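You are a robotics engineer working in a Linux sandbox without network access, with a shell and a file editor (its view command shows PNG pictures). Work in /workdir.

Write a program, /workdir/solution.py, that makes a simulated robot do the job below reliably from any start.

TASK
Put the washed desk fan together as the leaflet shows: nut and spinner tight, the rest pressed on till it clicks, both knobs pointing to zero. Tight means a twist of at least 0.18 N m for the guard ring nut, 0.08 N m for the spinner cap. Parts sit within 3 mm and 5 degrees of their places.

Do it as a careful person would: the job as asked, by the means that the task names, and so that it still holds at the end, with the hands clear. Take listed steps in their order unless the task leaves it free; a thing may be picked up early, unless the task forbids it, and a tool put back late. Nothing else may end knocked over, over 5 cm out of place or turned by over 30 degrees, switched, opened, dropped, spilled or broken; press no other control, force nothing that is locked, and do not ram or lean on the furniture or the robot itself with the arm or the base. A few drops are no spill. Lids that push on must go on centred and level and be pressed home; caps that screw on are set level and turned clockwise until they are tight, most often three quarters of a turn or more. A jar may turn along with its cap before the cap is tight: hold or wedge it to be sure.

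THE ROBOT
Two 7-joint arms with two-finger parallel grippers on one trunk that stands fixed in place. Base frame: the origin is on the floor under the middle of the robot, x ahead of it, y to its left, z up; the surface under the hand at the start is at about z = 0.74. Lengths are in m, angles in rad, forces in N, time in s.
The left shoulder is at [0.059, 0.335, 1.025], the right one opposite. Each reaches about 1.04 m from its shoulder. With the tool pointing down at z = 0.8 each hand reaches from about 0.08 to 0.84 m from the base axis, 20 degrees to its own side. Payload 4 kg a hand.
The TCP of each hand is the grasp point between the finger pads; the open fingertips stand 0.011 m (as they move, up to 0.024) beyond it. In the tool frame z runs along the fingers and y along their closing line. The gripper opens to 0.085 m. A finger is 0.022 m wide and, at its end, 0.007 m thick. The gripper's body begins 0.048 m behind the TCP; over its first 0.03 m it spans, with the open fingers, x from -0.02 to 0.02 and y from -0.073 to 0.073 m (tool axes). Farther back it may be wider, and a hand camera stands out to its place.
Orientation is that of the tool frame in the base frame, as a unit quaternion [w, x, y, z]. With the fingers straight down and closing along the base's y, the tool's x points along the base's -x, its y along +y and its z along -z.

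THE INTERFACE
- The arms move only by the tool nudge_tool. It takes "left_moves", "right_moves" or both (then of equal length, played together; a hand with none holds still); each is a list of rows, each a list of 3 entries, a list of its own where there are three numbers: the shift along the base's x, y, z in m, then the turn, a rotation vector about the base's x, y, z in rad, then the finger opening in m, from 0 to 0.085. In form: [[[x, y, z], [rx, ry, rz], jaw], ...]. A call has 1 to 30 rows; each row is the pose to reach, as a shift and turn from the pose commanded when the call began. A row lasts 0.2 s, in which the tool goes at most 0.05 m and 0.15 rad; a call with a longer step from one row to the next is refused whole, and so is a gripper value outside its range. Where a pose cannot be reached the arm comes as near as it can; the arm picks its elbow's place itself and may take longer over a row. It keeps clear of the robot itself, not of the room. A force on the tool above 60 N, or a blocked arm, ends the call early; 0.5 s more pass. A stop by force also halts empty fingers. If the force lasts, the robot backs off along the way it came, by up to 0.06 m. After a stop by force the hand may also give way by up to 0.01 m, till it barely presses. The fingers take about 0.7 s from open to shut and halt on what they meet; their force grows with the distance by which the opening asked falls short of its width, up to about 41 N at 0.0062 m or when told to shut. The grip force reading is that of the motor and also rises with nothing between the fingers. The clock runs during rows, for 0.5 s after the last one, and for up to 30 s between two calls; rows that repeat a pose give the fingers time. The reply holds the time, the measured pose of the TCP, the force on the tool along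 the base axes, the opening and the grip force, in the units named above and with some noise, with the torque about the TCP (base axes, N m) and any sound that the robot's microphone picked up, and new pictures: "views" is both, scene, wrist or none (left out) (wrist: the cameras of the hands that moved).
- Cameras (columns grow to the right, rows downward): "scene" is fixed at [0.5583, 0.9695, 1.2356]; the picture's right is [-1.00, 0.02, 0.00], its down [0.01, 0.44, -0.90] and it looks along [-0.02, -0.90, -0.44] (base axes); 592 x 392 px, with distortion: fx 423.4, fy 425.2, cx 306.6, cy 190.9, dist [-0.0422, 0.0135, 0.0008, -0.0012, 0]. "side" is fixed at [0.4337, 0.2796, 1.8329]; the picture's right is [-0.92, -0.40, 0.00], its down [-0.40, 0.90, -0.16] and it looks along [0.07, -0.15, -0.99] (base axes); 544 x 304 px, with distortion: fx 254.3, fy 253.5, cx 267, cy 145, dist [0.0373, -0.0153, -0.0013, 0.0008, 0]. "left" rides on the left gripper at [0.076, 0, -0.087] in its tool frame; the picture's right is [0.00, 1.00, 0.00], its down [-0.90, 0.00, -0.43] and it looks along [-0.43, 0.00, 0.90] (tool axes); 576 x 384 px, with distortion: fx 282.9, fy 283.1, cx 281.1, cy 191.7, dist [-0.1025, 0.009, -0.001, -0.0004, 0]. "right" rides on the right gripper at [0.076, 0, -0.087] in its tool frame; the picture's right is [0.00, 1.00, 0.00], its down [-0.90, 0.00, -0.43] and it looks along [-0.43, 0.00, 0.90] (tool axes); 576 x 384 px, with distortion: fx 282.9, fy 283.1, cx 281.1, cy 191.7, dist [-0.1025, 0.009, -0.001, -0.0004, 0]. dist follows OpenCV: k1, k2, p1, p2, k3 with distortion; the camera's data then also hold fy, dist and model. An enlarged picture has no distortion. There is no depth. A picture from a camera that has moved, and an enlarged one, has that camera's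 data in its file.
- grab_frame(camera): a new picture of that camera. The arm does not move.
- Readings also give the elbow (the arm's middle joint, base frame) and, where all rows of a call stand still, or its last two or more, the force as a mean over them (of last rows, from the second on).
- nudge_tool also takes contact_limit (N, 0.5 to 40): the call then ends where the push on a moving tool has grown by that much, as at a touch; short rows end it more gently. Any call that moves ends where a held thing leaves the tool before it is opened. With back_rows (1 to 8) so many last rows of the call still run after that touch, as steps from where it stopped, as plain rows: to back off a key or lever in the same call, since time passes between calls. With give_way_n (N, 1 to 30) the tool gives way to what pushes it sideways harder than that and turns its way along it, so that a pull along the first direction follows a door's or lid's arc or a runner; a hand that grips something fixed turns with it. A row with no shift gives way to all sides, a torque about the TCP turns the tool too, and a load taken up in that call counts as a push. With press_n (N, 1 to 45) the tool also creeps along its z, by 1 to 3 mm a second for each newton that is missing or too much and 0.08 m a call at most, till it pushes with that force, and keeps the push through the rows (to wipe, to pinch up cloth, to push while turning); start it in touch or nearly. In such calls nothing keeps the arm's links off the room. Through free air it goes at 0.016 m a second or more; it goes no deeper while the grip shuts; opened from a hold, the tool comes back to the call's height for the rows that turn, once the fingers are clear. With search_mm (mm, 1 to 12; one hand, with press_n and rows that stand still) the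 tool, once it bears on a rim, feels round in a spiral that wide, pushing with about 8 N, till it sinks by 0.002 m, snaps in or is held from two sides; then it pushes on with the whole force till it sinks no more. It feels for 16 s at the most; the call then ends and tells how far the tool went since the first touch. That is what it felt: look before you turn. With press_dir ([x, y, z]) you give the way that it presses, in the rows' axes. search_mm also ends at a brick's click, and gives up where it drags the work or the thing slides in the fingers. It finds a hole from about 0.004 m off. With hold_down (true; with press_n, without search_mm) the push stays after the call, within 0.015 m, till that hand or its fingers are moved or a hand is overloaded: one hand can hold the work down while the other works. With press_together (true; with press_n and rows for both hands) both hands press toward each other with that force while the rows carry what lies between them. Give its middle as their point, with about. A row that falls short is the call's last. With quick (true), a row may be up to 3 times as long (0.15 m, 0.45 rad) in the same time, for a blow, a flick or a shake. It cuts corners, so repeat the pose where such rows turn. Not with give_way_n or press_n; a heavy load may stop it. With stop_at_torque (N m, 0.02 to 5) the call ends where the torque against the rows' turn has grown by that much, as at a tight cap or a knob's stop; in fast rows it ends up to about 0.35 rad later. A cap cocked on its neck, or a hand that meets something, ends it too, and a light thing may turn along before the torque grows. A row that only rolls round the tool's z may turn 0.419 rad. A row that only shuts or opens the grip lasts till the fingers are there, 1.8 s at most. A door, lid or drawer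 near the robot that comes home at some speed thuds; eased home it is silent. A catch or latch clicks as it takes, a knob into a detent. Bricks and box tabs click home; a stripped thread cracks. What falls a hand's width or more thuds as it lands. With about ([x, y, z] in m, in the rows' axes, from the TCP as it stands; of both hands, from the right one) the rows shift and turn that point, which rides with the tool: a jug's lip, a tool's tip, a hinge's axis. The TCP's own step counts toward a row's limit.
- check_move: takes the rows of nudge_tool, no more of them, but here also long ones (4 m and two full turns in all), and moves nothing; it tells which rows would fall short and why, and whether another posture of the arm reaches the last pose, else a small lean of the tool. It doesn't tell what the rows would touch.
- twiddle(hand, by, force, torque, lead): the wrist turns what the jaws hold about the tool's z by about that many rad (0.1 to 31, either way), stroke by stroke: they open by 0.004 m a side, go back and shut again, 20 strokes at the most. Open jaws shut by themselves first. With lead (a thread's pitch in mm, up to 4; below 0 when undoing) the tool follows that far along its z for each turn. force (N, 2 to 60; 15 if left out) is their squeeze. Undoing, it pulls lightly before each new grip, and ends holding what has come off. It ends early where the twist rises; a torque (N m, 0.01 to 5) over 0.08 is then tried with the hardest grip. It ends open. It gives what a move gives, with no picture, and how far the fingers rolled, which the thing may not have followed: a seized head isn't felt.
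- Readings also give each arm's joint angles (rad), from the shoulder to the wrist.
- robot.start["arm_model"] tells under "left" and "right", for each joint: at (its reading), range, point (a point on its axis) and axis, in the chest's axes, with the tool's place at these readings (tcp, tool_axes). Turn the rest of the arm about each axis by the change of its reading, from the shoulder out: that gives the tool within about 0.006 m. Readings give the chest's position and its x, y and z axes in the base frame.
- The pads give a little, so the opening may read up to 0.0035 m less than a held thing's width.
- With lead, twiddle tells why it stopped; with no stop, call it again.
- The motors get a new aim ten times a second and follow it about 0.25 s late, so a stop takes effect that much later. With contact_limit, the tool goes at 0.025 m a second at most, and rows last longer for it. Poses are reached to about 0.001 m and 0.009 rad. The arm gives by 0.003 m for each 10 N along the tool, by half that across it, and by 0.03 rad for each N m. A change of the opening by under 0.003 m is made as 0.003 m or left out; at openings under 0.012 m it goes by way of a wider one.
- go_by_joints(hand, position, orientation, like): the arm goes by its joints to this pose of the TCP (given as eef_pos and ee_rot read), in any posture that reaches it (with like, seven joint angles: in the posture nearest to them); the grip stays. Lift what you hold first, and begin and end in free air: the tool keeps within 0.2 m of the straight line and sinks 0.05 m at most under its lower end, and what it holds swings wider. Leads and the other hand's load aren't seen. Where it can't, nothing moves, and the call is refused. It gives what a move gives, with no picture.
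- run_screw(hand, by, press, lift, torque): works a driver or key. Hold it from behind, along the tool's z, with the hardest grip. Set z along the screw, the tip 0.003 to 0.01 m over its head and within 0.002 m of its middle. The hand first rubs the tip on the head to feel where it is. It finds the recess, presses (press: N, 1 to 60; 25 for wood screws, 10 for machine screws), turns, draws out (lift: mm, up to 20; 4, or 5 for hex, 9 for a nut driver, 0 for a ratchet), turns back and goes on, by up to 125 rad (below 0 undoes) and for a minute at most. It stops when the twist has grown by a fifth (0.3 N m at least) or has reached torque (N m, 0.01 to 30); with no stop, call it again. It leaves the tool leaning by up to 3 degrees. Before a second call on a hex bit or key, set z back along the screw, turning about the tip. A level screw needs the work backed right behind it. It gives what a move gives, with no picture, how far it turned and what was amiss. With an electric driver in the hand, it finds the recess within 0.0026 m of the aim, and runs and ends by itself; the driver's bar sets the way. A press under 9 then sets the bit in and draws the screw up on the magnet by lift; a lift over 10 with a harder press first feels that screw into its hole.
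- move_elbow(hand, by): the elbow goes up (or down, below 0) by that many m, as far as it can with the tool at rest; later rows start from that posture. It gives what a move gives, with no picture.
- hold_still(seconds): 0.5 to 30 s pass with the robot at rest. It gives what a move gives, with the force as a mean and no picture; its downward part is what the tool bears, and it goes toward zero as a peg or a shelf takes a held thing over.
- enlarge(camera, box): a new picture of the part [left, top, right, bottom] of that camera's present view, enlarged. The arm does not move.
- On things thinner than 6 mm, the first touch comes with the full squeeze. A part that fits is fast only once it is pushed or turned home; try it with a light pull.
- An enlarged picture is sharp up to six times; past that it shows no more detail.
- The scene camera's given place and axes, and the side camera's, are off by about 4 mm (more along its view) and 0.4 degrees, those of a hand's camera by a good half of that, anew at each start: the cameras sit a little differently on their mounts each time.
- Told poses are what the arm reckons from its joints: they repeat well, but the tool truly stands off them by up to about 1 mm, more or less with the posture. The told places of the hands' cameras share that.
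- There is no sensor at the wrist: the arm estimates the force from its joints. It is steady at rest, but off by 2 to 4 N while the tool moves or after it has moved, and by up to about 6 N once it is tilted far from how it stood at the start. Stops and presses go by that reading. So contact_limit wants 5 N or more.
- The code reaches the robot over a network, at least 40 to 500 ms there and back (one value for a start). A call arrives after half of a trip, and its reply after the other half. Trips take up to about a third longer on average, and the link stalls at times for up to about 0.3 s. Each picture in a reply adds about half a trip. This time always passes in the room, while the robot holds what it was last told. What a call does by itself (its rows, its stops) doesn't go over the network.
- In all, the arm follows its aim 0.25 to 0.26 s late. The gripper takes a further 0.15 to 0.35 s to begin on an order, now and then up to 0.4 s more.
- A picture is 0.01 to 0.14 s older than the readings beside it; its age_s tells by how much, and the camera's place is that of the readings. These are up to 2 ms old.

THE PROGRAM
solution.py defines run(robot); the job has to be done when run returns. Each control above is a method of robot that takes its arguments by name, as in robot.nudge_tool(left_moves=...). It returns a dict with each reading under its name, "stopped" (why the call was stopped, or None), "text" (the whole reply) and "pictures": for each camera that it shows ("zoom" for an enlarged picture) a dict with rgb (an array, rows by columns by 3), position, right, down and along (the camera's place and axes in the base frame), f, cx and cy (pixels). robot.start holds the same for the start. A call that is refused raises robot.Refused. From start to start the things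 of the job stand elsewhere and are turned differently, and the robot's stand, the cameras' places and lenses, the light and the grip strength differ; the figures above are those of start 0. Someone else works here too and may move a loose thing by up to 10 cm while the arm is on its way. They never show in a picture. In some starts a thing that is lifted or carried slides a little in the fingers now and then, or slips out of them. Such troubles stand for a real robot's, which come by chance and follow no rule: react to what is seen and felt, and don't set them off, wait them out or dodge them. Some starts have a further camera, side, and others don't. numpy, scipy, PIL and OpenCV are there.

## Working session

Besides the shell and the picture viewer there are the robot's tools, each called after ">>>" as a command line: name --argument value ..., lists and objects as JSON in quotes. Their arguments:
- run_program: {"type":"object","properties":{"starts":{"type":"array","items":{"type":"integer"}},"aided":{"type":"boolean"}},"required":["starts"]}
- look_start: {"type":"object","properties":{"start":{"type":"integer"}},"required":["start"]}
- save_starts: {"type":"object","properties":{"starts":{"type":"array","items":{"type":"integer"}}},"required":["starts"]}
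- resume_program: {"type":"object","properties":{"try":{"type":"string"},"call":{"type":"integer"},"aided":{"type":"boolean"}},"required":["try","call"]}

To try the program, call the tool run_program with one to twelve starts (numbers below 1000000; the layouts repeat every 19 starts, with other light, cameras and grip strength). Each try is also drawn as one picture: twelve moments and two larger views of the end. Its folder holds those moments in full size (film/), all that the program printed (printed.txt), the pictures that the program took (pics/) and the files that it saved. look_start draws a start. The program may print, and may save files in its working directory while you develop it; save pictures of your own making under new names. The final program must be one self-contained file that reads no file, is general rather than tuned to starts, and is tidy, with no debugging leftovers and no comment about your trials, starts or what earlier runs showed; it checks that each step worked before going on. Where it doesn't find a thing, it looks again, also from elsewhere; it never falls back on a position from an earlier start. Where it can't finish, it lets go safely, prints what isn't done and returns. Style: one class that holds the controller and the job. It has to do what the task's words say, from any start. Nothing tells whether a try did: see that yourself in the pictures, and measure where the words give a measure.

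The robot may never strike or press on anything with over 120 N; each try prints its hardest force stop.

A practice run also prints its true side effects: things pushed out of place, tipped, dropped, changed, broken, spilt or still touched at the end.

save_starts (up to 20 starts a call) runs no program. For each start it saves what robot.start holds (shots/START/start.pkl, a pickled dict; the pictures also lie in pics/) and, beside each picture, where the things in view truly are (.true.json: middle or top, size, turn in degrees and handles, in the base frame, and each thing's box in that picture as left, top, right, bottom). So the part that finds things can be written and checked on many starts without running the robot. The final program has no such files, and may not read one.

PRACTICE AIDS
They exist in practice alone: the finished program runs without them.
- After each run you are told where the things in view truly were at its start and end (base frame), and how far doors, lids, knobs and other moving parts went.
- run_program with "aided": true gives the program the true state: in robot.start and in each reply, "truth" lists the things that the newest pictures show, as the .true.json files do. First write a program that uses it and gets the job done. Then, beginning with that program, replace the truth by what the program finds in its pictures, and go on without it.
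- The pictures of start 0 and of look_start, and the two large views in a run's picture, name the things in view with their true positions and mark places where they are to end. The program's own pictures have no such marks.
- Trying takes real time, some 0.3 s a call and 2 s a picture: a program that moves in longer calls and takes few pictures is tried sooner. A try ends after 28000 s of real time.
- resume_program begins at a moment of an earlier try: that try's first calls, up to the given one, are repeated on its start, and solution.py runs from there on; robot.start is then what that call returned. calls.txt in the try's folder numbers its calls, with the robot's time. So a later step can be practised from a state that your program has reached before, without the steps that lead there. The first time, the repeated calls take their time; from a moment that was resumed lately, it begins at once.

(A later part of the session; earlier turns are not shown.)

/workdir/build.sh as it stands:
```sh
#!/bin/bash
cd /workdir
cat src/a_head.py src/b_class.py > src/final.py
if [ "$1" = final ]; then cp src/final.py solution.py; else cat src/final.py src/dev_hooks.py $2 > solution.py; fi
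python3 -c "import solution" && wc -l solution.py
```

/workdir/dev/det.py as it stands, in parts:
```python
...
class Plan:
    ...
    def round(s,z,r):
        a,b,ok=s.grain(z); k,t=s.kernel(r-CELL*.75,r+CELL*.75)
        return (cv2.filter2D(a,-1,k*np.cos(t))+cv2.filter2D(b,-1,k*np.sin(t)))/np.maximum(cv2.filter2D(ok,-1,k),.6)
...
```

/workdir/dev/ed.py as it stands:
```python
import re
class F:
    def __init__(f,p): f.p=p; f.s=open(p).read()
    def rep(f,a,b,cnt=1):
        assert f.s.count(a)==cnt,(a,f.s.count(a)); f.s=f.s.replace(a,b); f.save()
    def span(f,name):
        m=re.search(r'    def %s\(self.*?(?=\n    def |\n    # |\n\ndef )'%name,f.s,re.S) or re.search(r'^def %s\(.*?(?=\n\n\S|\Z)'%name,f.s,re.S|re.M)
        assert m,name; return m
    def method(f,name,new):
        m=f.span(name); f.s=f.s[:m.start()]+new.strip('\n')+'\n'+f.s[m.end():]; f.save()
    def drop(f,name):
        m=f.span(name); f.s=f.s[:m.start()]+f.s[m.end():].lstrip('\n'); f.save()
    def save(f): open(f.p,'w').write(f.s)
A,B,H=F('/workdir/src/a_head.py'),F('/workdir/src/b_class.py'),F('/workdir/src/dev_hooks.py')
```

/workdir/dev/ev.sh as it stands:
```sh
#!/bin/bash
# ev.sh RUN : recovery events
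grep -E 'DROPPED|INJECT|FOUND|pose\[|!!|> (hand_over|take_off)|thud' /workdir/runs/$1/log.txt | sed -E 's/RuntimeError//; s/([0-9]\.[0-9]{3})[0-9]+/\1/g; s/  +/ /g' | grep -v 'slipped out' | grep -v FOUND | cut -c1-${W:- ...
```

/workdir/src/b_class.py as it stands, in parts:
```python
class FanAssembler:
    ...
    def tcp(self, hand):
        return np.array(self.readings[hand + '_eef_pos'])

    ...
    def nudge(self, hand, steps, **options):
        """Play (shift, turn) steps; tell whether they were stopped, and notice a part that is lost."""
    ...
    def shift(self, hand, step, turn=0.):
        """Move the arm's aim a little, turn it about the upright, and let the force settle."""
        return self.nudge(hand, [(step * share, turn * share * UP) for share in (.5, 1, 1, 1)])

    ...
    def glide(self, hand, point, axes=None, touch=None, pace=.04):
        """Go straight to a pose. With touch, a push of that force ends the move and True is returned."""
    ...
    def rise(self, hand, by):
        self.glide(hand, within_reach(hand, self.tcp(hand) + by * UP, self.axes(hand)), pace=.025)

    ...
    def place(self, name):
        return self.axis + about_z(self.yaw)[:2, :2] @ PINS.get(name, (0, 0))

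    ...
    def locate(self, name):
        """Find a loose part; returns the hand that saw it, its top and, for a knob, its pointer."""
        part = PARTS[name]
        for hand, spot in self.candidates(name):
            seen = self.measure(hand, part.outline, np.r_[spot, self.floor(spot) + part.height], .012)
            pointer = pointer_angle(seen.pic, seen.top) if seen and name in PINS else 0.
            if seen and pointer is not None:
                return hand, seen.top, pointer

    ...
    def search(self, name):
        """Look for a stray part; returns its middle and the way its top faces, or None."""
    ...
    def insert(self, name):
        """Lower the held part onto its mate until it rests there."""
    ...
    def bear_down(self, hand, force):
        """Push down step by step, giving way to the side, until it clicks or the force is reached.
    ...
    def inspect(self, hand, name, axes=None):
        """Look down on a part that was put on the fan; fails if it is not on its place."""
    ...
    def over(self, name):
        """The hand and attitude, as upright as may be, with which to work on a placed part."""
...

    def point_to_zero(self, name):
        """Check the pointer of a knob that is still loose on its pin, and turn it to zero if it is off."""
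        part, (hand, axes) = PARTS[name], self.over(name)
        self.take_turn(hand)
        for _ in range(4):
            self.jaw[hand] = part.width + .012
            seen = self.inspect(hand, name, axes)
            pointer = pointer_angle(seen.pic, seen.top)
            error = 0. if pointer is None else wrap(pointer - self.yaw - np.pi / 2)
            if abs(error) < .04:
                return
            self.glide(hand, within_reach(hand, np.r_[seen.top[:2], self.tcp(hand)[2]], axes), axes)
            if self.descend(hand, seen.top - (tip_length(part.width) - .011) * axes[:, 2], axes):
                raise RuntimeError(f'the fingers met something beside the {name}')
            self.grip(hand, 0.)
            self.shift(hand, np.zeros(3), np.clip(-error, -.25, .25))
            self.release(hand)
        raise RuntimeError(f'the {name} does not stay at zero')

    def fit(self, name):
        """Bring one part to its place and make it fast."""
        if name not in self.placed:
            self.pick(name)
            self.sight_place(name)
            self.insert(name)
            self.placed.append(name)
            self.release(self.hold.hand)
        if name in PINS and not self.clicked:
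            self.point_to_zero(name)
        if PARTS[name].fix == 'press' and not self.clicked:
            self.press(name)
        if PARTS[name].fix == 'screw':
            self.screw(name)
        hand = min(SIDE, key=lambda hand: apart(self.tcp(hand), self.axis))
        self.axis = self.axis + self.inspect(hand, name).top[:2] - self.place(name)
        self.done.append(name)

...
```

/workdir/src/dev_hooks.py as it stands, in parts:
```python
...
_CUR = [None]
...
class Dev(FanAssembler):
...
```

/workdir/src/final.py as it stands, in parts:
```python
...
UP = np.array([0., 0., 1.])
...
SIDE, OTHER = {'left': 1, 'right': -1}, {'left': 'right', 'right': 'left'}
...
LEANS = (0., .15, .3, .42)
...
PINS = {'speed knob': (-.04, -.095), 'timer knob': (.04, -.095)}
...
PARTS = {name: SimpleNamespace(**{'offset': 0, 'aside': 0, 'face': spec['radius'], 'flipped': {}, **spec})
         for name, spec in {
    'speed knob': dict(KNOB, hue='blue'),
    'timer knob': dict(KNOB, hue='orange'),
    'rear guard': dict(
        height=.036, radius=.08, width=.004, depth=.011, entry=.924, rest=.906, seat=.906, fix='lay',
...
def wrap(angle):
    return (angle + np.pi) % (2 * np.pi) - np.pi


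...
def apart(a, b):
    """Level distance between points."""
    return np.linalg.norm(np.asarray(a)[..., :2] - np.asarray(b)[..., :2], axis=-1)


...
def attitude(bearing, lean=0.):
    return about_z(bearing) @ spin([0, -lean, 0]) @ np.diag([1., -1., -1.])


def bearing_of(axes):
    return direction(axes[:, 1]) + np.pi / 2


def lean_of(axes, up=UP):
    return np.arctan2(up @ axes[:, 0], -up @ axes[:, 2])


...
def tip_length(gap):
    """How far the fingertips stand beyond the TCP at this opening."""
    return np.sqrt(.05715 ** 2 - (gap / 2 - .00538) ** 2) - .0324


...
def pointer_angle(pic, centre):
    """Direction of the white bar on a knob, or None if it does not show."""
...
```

```bash
cd /workdir && cat > dev/knobturn.py <<'EOF'
import glob,re,sys,numpy as np
out=[];F=[]
for f in sorted(glob.glob('runs/%s*/log.txt'%sys.argv[1])):
    L=open(f).read().splitlines(); st=0
    for i,l in enumerate(L):
        if re.search(r'> press \w+ knob',l): st=1
        elif 'pointer err' in l and st==1: a=float(l.split()[-1]); st=2
        elif 'snap' in l and st==2: F.append(float(re.search(r'F \[.*?, .*?, (.*?)\]',L[i+1])[1]))
        elif 'pointer err' in l and st==2: out.append((round(float(l.split()[-1])-a,1),f[5:-8])); st=0
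v=np.array([o[0] for o in out]); print(len(v),'sd %.2f'%v.std(),[o for o in out if abs(o[0])>.9]); print('click force',np.percentile(F,[0,10,50,90,100]))
EOF
python3 dev/knobturn.py 0; grep -n "def over" -A26 src/b_class.py
```

```text
74 sd 0.59 [(1.4, '017_start13'), (1.1, '017_start7'), (-1.4, '024_start33'), (3.5, '024_start34'), (-1.4, '024_start40')]
click force [15.8  19.35 25.9  33.46 37.8 ]
739:    def over(self, name):
740-        """The hand and attitude, as upright as may be, with which to work on a placed part."""
741-        part, options = PARTS[name], []
742-        for hand, lean, bearing in product(SIDE, (0., .15, .3), np.arange(-3., 3.2, .1)):
743-            axes, top = attitude(bearing, lean), np.r_[self.place(name), part.seat]
744-            cost = strain(hand, top + .035 * UP, axes) + 30 * lean
745-            if name in PINS and cost < np.inf:
746-                points = top + .01 * UP + hand_points(part.width + .012, part.width) @ axes.T
747-                cost += 400 * max(0, .025 - clearance(points, self.fan_posts(name)))
748-            options.append((cost + 2 * (apart(self.tcp(hand), top) > .2), hand, axes))
749-        return min(options, key=lambda option: option[0])[1:]
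750-
751-    def press(self, name):
752-        """Press a part home with the shut fingertips."""
753-        hand, axes = self.over(name)
754-        self.take_turn(hand)
755-        self.jaw[hand] = 0.
756-        self.inspect(hand, name, axes)
757-        corner = axes @ [-.011 * (axes[2, 0] > .05), 0, tip_length(0)]
758-        point = np.r_[self.place(name), PARTS[name].seat] - corner
759-        self.glide(hand, within_reach(hand, np.r_[point[:2], self.tcp(hand)[2]], axes), axes)
760-        self.glide(hand, point - .006 * UP, axes, touch=8)
761-        aim = self.bear_down(hand, 52)
762-        self.shift(hand, self.tcp(hand) - aim)
763-        self.rise(hand, .04)
764-        if not self.clicked:
765-            raise RuntimeError(f'the {name} did not click')
```

```bash
cd /workdir && grep mount runs/024_start34/log.txt | tail -1; sed -n '126,128p' runs/024_start34/calls.txt | cut -c1-100; cat > dev/x_press.py <<'EOF'
def run(robot):
    s = _CUR[0] = Dev(robot); name = 'speed knob'; part = PARTS[name]
    s.axis, s.yaw, s.fan_known, s.placed = np.array([.6271, .0455]), np.radians(169.5), True, [name]
    s.mount_error['left'] = np.array(MOUNT) / 1e3
    hand, axes0 = s.over(name); b = bearing_of(axes0); print(hand, b, lean_of(axes0))
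    def ptr():
        seen = s.inspect(hand, name, axes0); return np.degrees(wrap(pointer_angle(seen.pic, seen.top) - np.pi / 2 - s.yaw))
    try:
        s.jaw[hand] = 0.; last = ptr()
        for label, lean, jaw, mode in VARIANTS:
            out = []
            for k in range(N):
                axes = attitude(b + .1 * (k % 3 - 1), lean); s.jaw[hand] = jaw
                corner = axes @ [-.011 * (lean > .02), 0, tip_length(jaw)]
                point = np.r_[s.place(name), part.seat] - corner
                s.glide(hand, point + .02 * UP, axes); s.glide(hand, point + .008 * UP, axes)
                if mode == 'steps':
                    s.glide(hand, point - .006 * UP, axes, touch=8); aim = s.bear_down(hand, 13); s.shift(hand, s.tcp(hand) - aim)
                elif mode == 'press':
                    s.nudge(hand, [(np.zeros(3), np.zeros(3))] * 8, press_n=14, press_dir=[0, 0, -1])
                else:
                    s.glide(hand, point - .02 * UP, axes, touch=12)
                s.rise(hand, .04); now = ptr(); out.append(round(now - last, 1)); last = now
                if s.clicked: raise RuntimeError('clicked ' + label + str(out))
            print(label, out)
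    except BaseException: print(_tb.format_exc()[-300:])
    finally: open('log.txt', 'w').write('\n'.join(_LOG) + '\n')
EOF
```

```text
 137.9 #67   mount {'left': array([ 1.4,  1.3, -3.1, -0.7, -0.7, -0.5]), 'right': array([-1.7, -0. , -3.6, -0.8, -3. ,  2.6])}
126 244.4 s nudge_tool
127 244.8 s enlarge
128 246.6 s nudge_tool
```

```bash
cd /workdir && cat dev/x_press.py > /tmp/xx.py; echo "MOUNT=[1.4,1.3,-3.1,-.7,-.7,-.5]; N=12; VARIANTS=[('flat',0,0.,'steps'),('lean',.15,0.,'steps'),('open',0,.012,'steps'),('openlean',.15,.012,'steps'),('flat press_n',0,0.,'press'),('flat touch',0,0.,'touch')]" >> /tmp/xx.py; ./build.sh x /tmp/xx.py
```

```text
1559 solution.py
```

>>> resume_program --try "024_start34" --call 126

```text
start 34: the program ran to its end; ended at 1504 s after 775 calls; force stops 0; side effects: none; picture: runs/025_start34/film.png
truly, at the start (base frame, m): desk fan base middle [0.711, 0.096, 0.835], turned 170.0 degrees; rear fan guard middle [0.689, 0.393, 0.762], turned -180.0 degrees; fan rotor middle [0.551, -0.124, 0.758], turned -163.0 degrees; speed knob middle [0.557, 0.46, 0.752], turned -102.0 degrees; timer knob middle [0.654, 0.253, 0.752], turned 154.0 degrees; guard ring nut middle [0.531, 0.362, 0.751], turned 26.0 degrees; spinner cap middle [0.516, -0.24, 0.752], turned -93.0 degrees; front fan guard middle [0.688, -0.209, 0.771], turned -93.0 degrees; hub cover middle [0.512, 0.289, 0.753], turned -90.0 degrees; fan drying tray middle [0.629, -0.175, 0.745], turned -93.0 degrees; fan drying tray middle [0.626, 0.359, 0.745], turned -90.0 degrees
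truly, at the end (base frame, m): desk fan base middle [0.632, 0.076, 0.835], turned 169.0 degrees; rear fan guard middle [0.689, 0.393, 0.762], turned -180.0 degrees; fan rotor middle [0.551, -0.124, 0.758], turned -163.0 degrees; speed knob middle [0.683, 0.131, 0.78], turned -179.0 degrees; timer knob middle [0.654, 0.253, 0.752], turned 154.0 degrees; guard ring nut middle [0.531, 0.362, 0.751], turned 26.0 degrees; spinner cap middle [0.516, -0.24, 0.752], turned -93.0 degrees; front fan guard middle [0.688, -0.209, 0.771], turned -93.0 degrees; hub cover middle [0.512, 0.289, 0.753], turned -90.0 degrees; fan drying tray middle [0.626, 0.359, 0.745], turned -90.0 degrees; fan drying tray middle [0.629, -0.175, 0.745], turned -93.0 degrees; desk fan leaflet middle [0.975, 0.08, 0.873], turned -100.0 degrees
left 0.6000000000000032 0.0
flat [np.float64(0.2), np.float64(0.4), np.float64(0.3), np.float64(-0.1), np.float64(0.4), np.float64(1.4), np.float64(1.6), np.float64(1.2), np.float64(0.1), np.float64(2.1), np.float64(0.1), np.float64(0.6)]
lean [np.float64(0.1), np.float64(-0.2), np.float64(-0.6), np.float64(0.0), np.float64(-0.1), np.float64(0.1), np.float64(-0.2), np.float64(0.1), np.float64(-0.2), np.float64(-0.1), np.float64(0.0), np.float64(-0.5)]
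open [np.float64(0.6), np.float64(0.6), np.float64(-0.5), np.float64(-0.2), np.float64(-0.6), np.float64(0.1), np.float64(0.2), np.float64(-0.2), np.float64(-0.2), np.float64(-0.5), np.float64(0.6), np.float64(0.2)]
openlean [np.float64(-0.1), np.float64(-0.1), np.float64(-0.3), np.float64(0.0), np.float64(-0.2), np.float64(-0.4), np.float64(-0.1), np.float64(-0.5), np.float64(-0.4), np.float64(-0.3), np.float64(0.1), np.float64(-0.1)]
flat press_n [np.float64(0.6), np.float64(1.0), np.float64(0.1), np.float64(0.2), np.float64(0.7), np.float64(1.2), np.float64(0.5), np.float64(0.1), np.float64(0.2), np.float64(0.1), np.float64(-0.1), np.float64(-0.0)]
flat touch [np.float64(0.1), np.float64(0.1), np.float64(0.1), np.float64(0.2), np.float64(0.6), np.float64(0.2), np.float64(0.1), np.float64(0.0), np.float64(-0.2), np.float64(0.0), np.float64(0.5), np.float64(-0.0)]
```

```bash
cd /workdir && cat > /tmp/e.py <<'EOF'
import sys; sys.path.insert(0,'dev')
from ed import *
B.rep('''"""The hand and attitude, as upright as may be, with which to work on a placed part."""''','''"""The hand and attitude, as upright as may be, with which to work on a placed part.

        Over a knob the hand leans, as an edge of the fingertips presses it without turning it.
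        """''')
B.rep("product(SIDE, (0., .15, .3), np.arange(-3., 3.2, .1))","product(SIDE, LEANS[1:3] if name in PINS else LEANS[:3], np.arange(-3., 3.2, .1))")
B.rep("""            pointer = pointer_angle(seen.pic, seen.top)
            error = 0. if pointer is None else wrap(pointer - self.yaw - np.pi / 2)
""","""            error = self.pointer_error(seen)
""")
B.rep("""    def point_to_zero(self, name):
""","""    def pointer_error(self, seen):
        pointer = pointer_angle(seen.pic, seen.top)
        return 0. if pointer is None else wrap(pointer - self.yaw - np.pi / 2)

    def point_to_zero(self, name):
""")
B.rep("""        hand = min(SIDE, key=lambda hand: apart(self.tcp(hand), self.axis))
        self.axis = self.axis + self.inspect(hand, name).top[:2] - self.place(name)
""","""        seen = self.inspect(min(SIDE, key=lambda hand: apart(self.tcp(hand), self.axis)), name)
        if name in PINS and abs(self.pointer_error(seen)) > np.radians(5):
            raise RuntimeError(f'the {name} is fast, but does not point to zero')
        self.axis = self.axis + seen.top[:2] - self.place(name)
""")
EOF
python3 /tmp/e.py; cat > dev/f.sh <<'EOF'
#!/bin/bash
sed -E 's/ q \[[^]]*\]//; s/ +/ /g; s/\{.contact_limit.: ([0-9]+)\}/c\1/; s/ Tz [-0-9.]+//; s/stopped in //' | cut -c1-${W:-110}
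EOF
chmod +x dev/f.sh; grep -E -B5 'met something' runs/024_start35/log.txt | dev/f.sh; grep -A3 'plan lean' runs/024_start35/log.txt | grep 'plan lean' | sed -n 4,6p; for s in 36 38 40; do echo == $s; grep -m1 -B9 '!!.*rear guard' runs/024_start$s/log.txt | grep -v '> ' | dev/f.sh; done; dev/ev.sh 024_start36; grep -B3 'did not close' runs/024_start36/log.txt | dev/f.sh
```

```text
 337.6 #214 . left [0.4736 0.1995 0.9399] F [0.6, 0.3, 0.2] gap 0.0585 
 337.6 #215 fit[41] pick ring nut [0.4867 0.2589 0.7548] d [ 0.5 -0.1 0.8] share 1.00
 339.3 #216 . left [0.487 0.2598 0.94 ] F [0.6, 0.3, -0.1] gap 0.0585 
 341.1 #217 . left [0.4868 0.2591 0.8146] F [-0.4, 0.8, -0.2] gap 0.0585 
 342.5 #218 . left [0.4873 0.258 0.809 ] F [-0.9, 1.1, 2.2] gap 0.0585 c10 STOP row 1 (left hand): the force o
 342.5 #218 !! pick RuntimeError('the fingers met something beside the ring nut')
--
 364.1 #230 . left [0.5271 0.2139 0.9402] F [1.8, 1.1, -0.2] gap 0.0585 
 364.1 #231 fit[44] pick ring nut [0.4864 0.2587 0.7545] d [-0. -0.2 0.5] share 1.00
 365.7 #232 . left [0.4864 0.2593 0.9398] F [0.4, 0.2, 0.4] gap 0.0585 
 367.5 #233 . left [0.4863 0.2581 0.8151] F [-0.3, 0.3, 0.3] gap 0.0585 
 368.9 #234 . left [0.4875 0.2586 0.8091] F [0.5, 2.0, 3.5] gap 0.0585 c10 STOP row 1 (left hand): the force o
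 368.9 #234 !! pick RuntimeError('the fingers met something beside the ring nut')
 331.0 #212   plan lean 0.00 twist 1.53 top [0.    0.    0.011]
 356.0 #228   plan lean 0.00 twist 2.47 top [0.    0.    0.011]
 384.4 #245   plan lean 0.00 twist 1.32 top [0.    0.    0.011]
== 36
 373.2 #212 . left [0.5758 0.3202 0.85 ] F [1.6, -0.1, 0.5] gap 0.0155 
 373.2 #213 fit[36] pick rear guard [0.6361 0.3266 0.7804] d [-0.1 0.2 0.4] share 0.98
 375.1 #214 . left [0.6272 0.4049 0.8497] F [1.1, -0.5, -0.2] gap 0.0155 
 376.3 #215 . left [0.6279 0.4046 0.8443] F [2.2, 0.4, -0.2] gap 0.0155 
 379.1 #216 . left [0.6278 0.4047 0.7987] F [0.8, -0.4, 0.8] gap 0.0155 c10 
 380.3 #217 . left [0.6281 0.4049 0.7974] F [0.5, -0.1, 1.2] gap 0.0155 c10 
 381.5 #218 . left [0.6281 0.4046 0.7929] F [1.0, -0.6, 0.9] gap 0.0155 c10 
 382.7 #219 . left [0.6283 0.4047 0.7931] F [1.5, -0.7, 1.1] gap 0.0019 
 383.9 #220 . left [0.6285 0.4043 0.8436] F [1.9, 1.0, -0.5] gap 0.0 STOP row 4 (left hand): the held thing le
 383.9 #220 !! pick RuntimeError('the rear guard slipped out of the fingers')
== 38
 416.9 #246 . left [0.6701 0.5017 0.7963] F [-0.5, -1.9, 0.6] gap 0.0157 c10 
 418.1 #247 . left [0.6707 0.5025 0.7937] F [-1.1, -1.3, 0.6] gap 0.0157 c10 
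 419.5 #248 . left [0.6706 0.5024 0.7936] F [-1.1, -1.6, 0.5] gap 0.0029 
 421.1 #249 . left [0.6706 0.5026 0.8438] F [-0.3, -0.7, -1.1] gap 0.0029 
 421.1 #250 fit[43] check_hold rear guard [0.6891 0.4271 0.8295] d [ 2.5 1.3 -0.6] share 0.79
 421.1 #250 hold [-0.0004 0.0785 0.0135] lean 0.004
 422.8 #251 . left [0.6704 0.5026 0.9805] F [0.2, -1.7, 0.7] gap 0.0 STOP row 4 (left hand): the held thing le
 422.8 #251 !! sight_place RuntimeError('the rear guard slipped out of the fingers')
== 40
 444.8 #230 . left [0.7189 0.3871 1.0058] F [0.7, -0.1, -1.2] gap 0.0021 
 447.6 #231 . left [0.5948 0.1052 1.0054] F [1.8, 0.9, -1.9] gap 0.0021 
 447.6 #232 fit[41] sight_place boss [0.6431 0.0705 0.891 ] d [-0.9 -0.1 3. ] share 0.84
 447.6 #232 axis [0.6429 0.0707] yaw -111.5
 450.0 #233 . left [0.5976 0.0066 1.0044] F [0.9, 1.1, -1.3] gap 0.0021 
 453.1 #234 . left [0.598 0.0062 0.9575] F [2.1, -1.2, -0.7] gap 0.0021 c10 
 453.1 #235 fit[42] check_hold rear guard [0.6398 0.0663 0.9304] d [-3. -4.3 -4.7] share 0.38
 453.1 #235 !! check_hold RuntimeError('the rear guard does not lie in the fingers as it should')
 421.1 #236 pose[38] guess [0.634 0.328 0.768] -> [0.634 0.327 0.762] tilt 0 share 0.95
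 484.8 #260 !! pick ('the fingers did not close on the rear guard')
 482.4 #258 . left [0.6261 0.4061 0.7982] F [2.5, -0.1, 2.5] gap 0.0161 c10 
 483.6 #259 . left [0.6249 0.4061 0.7928] F [1.3, 0.1, 1.1] gap 0.0161 c10 
 484.8 #260 . left [0.6252 0.4057 0.7922] F [0.9, 0.2, 0.8] gap 0.0 
 484.8 #260 !! pick RuntimeError('the fingers did not close on the rear guard')
```

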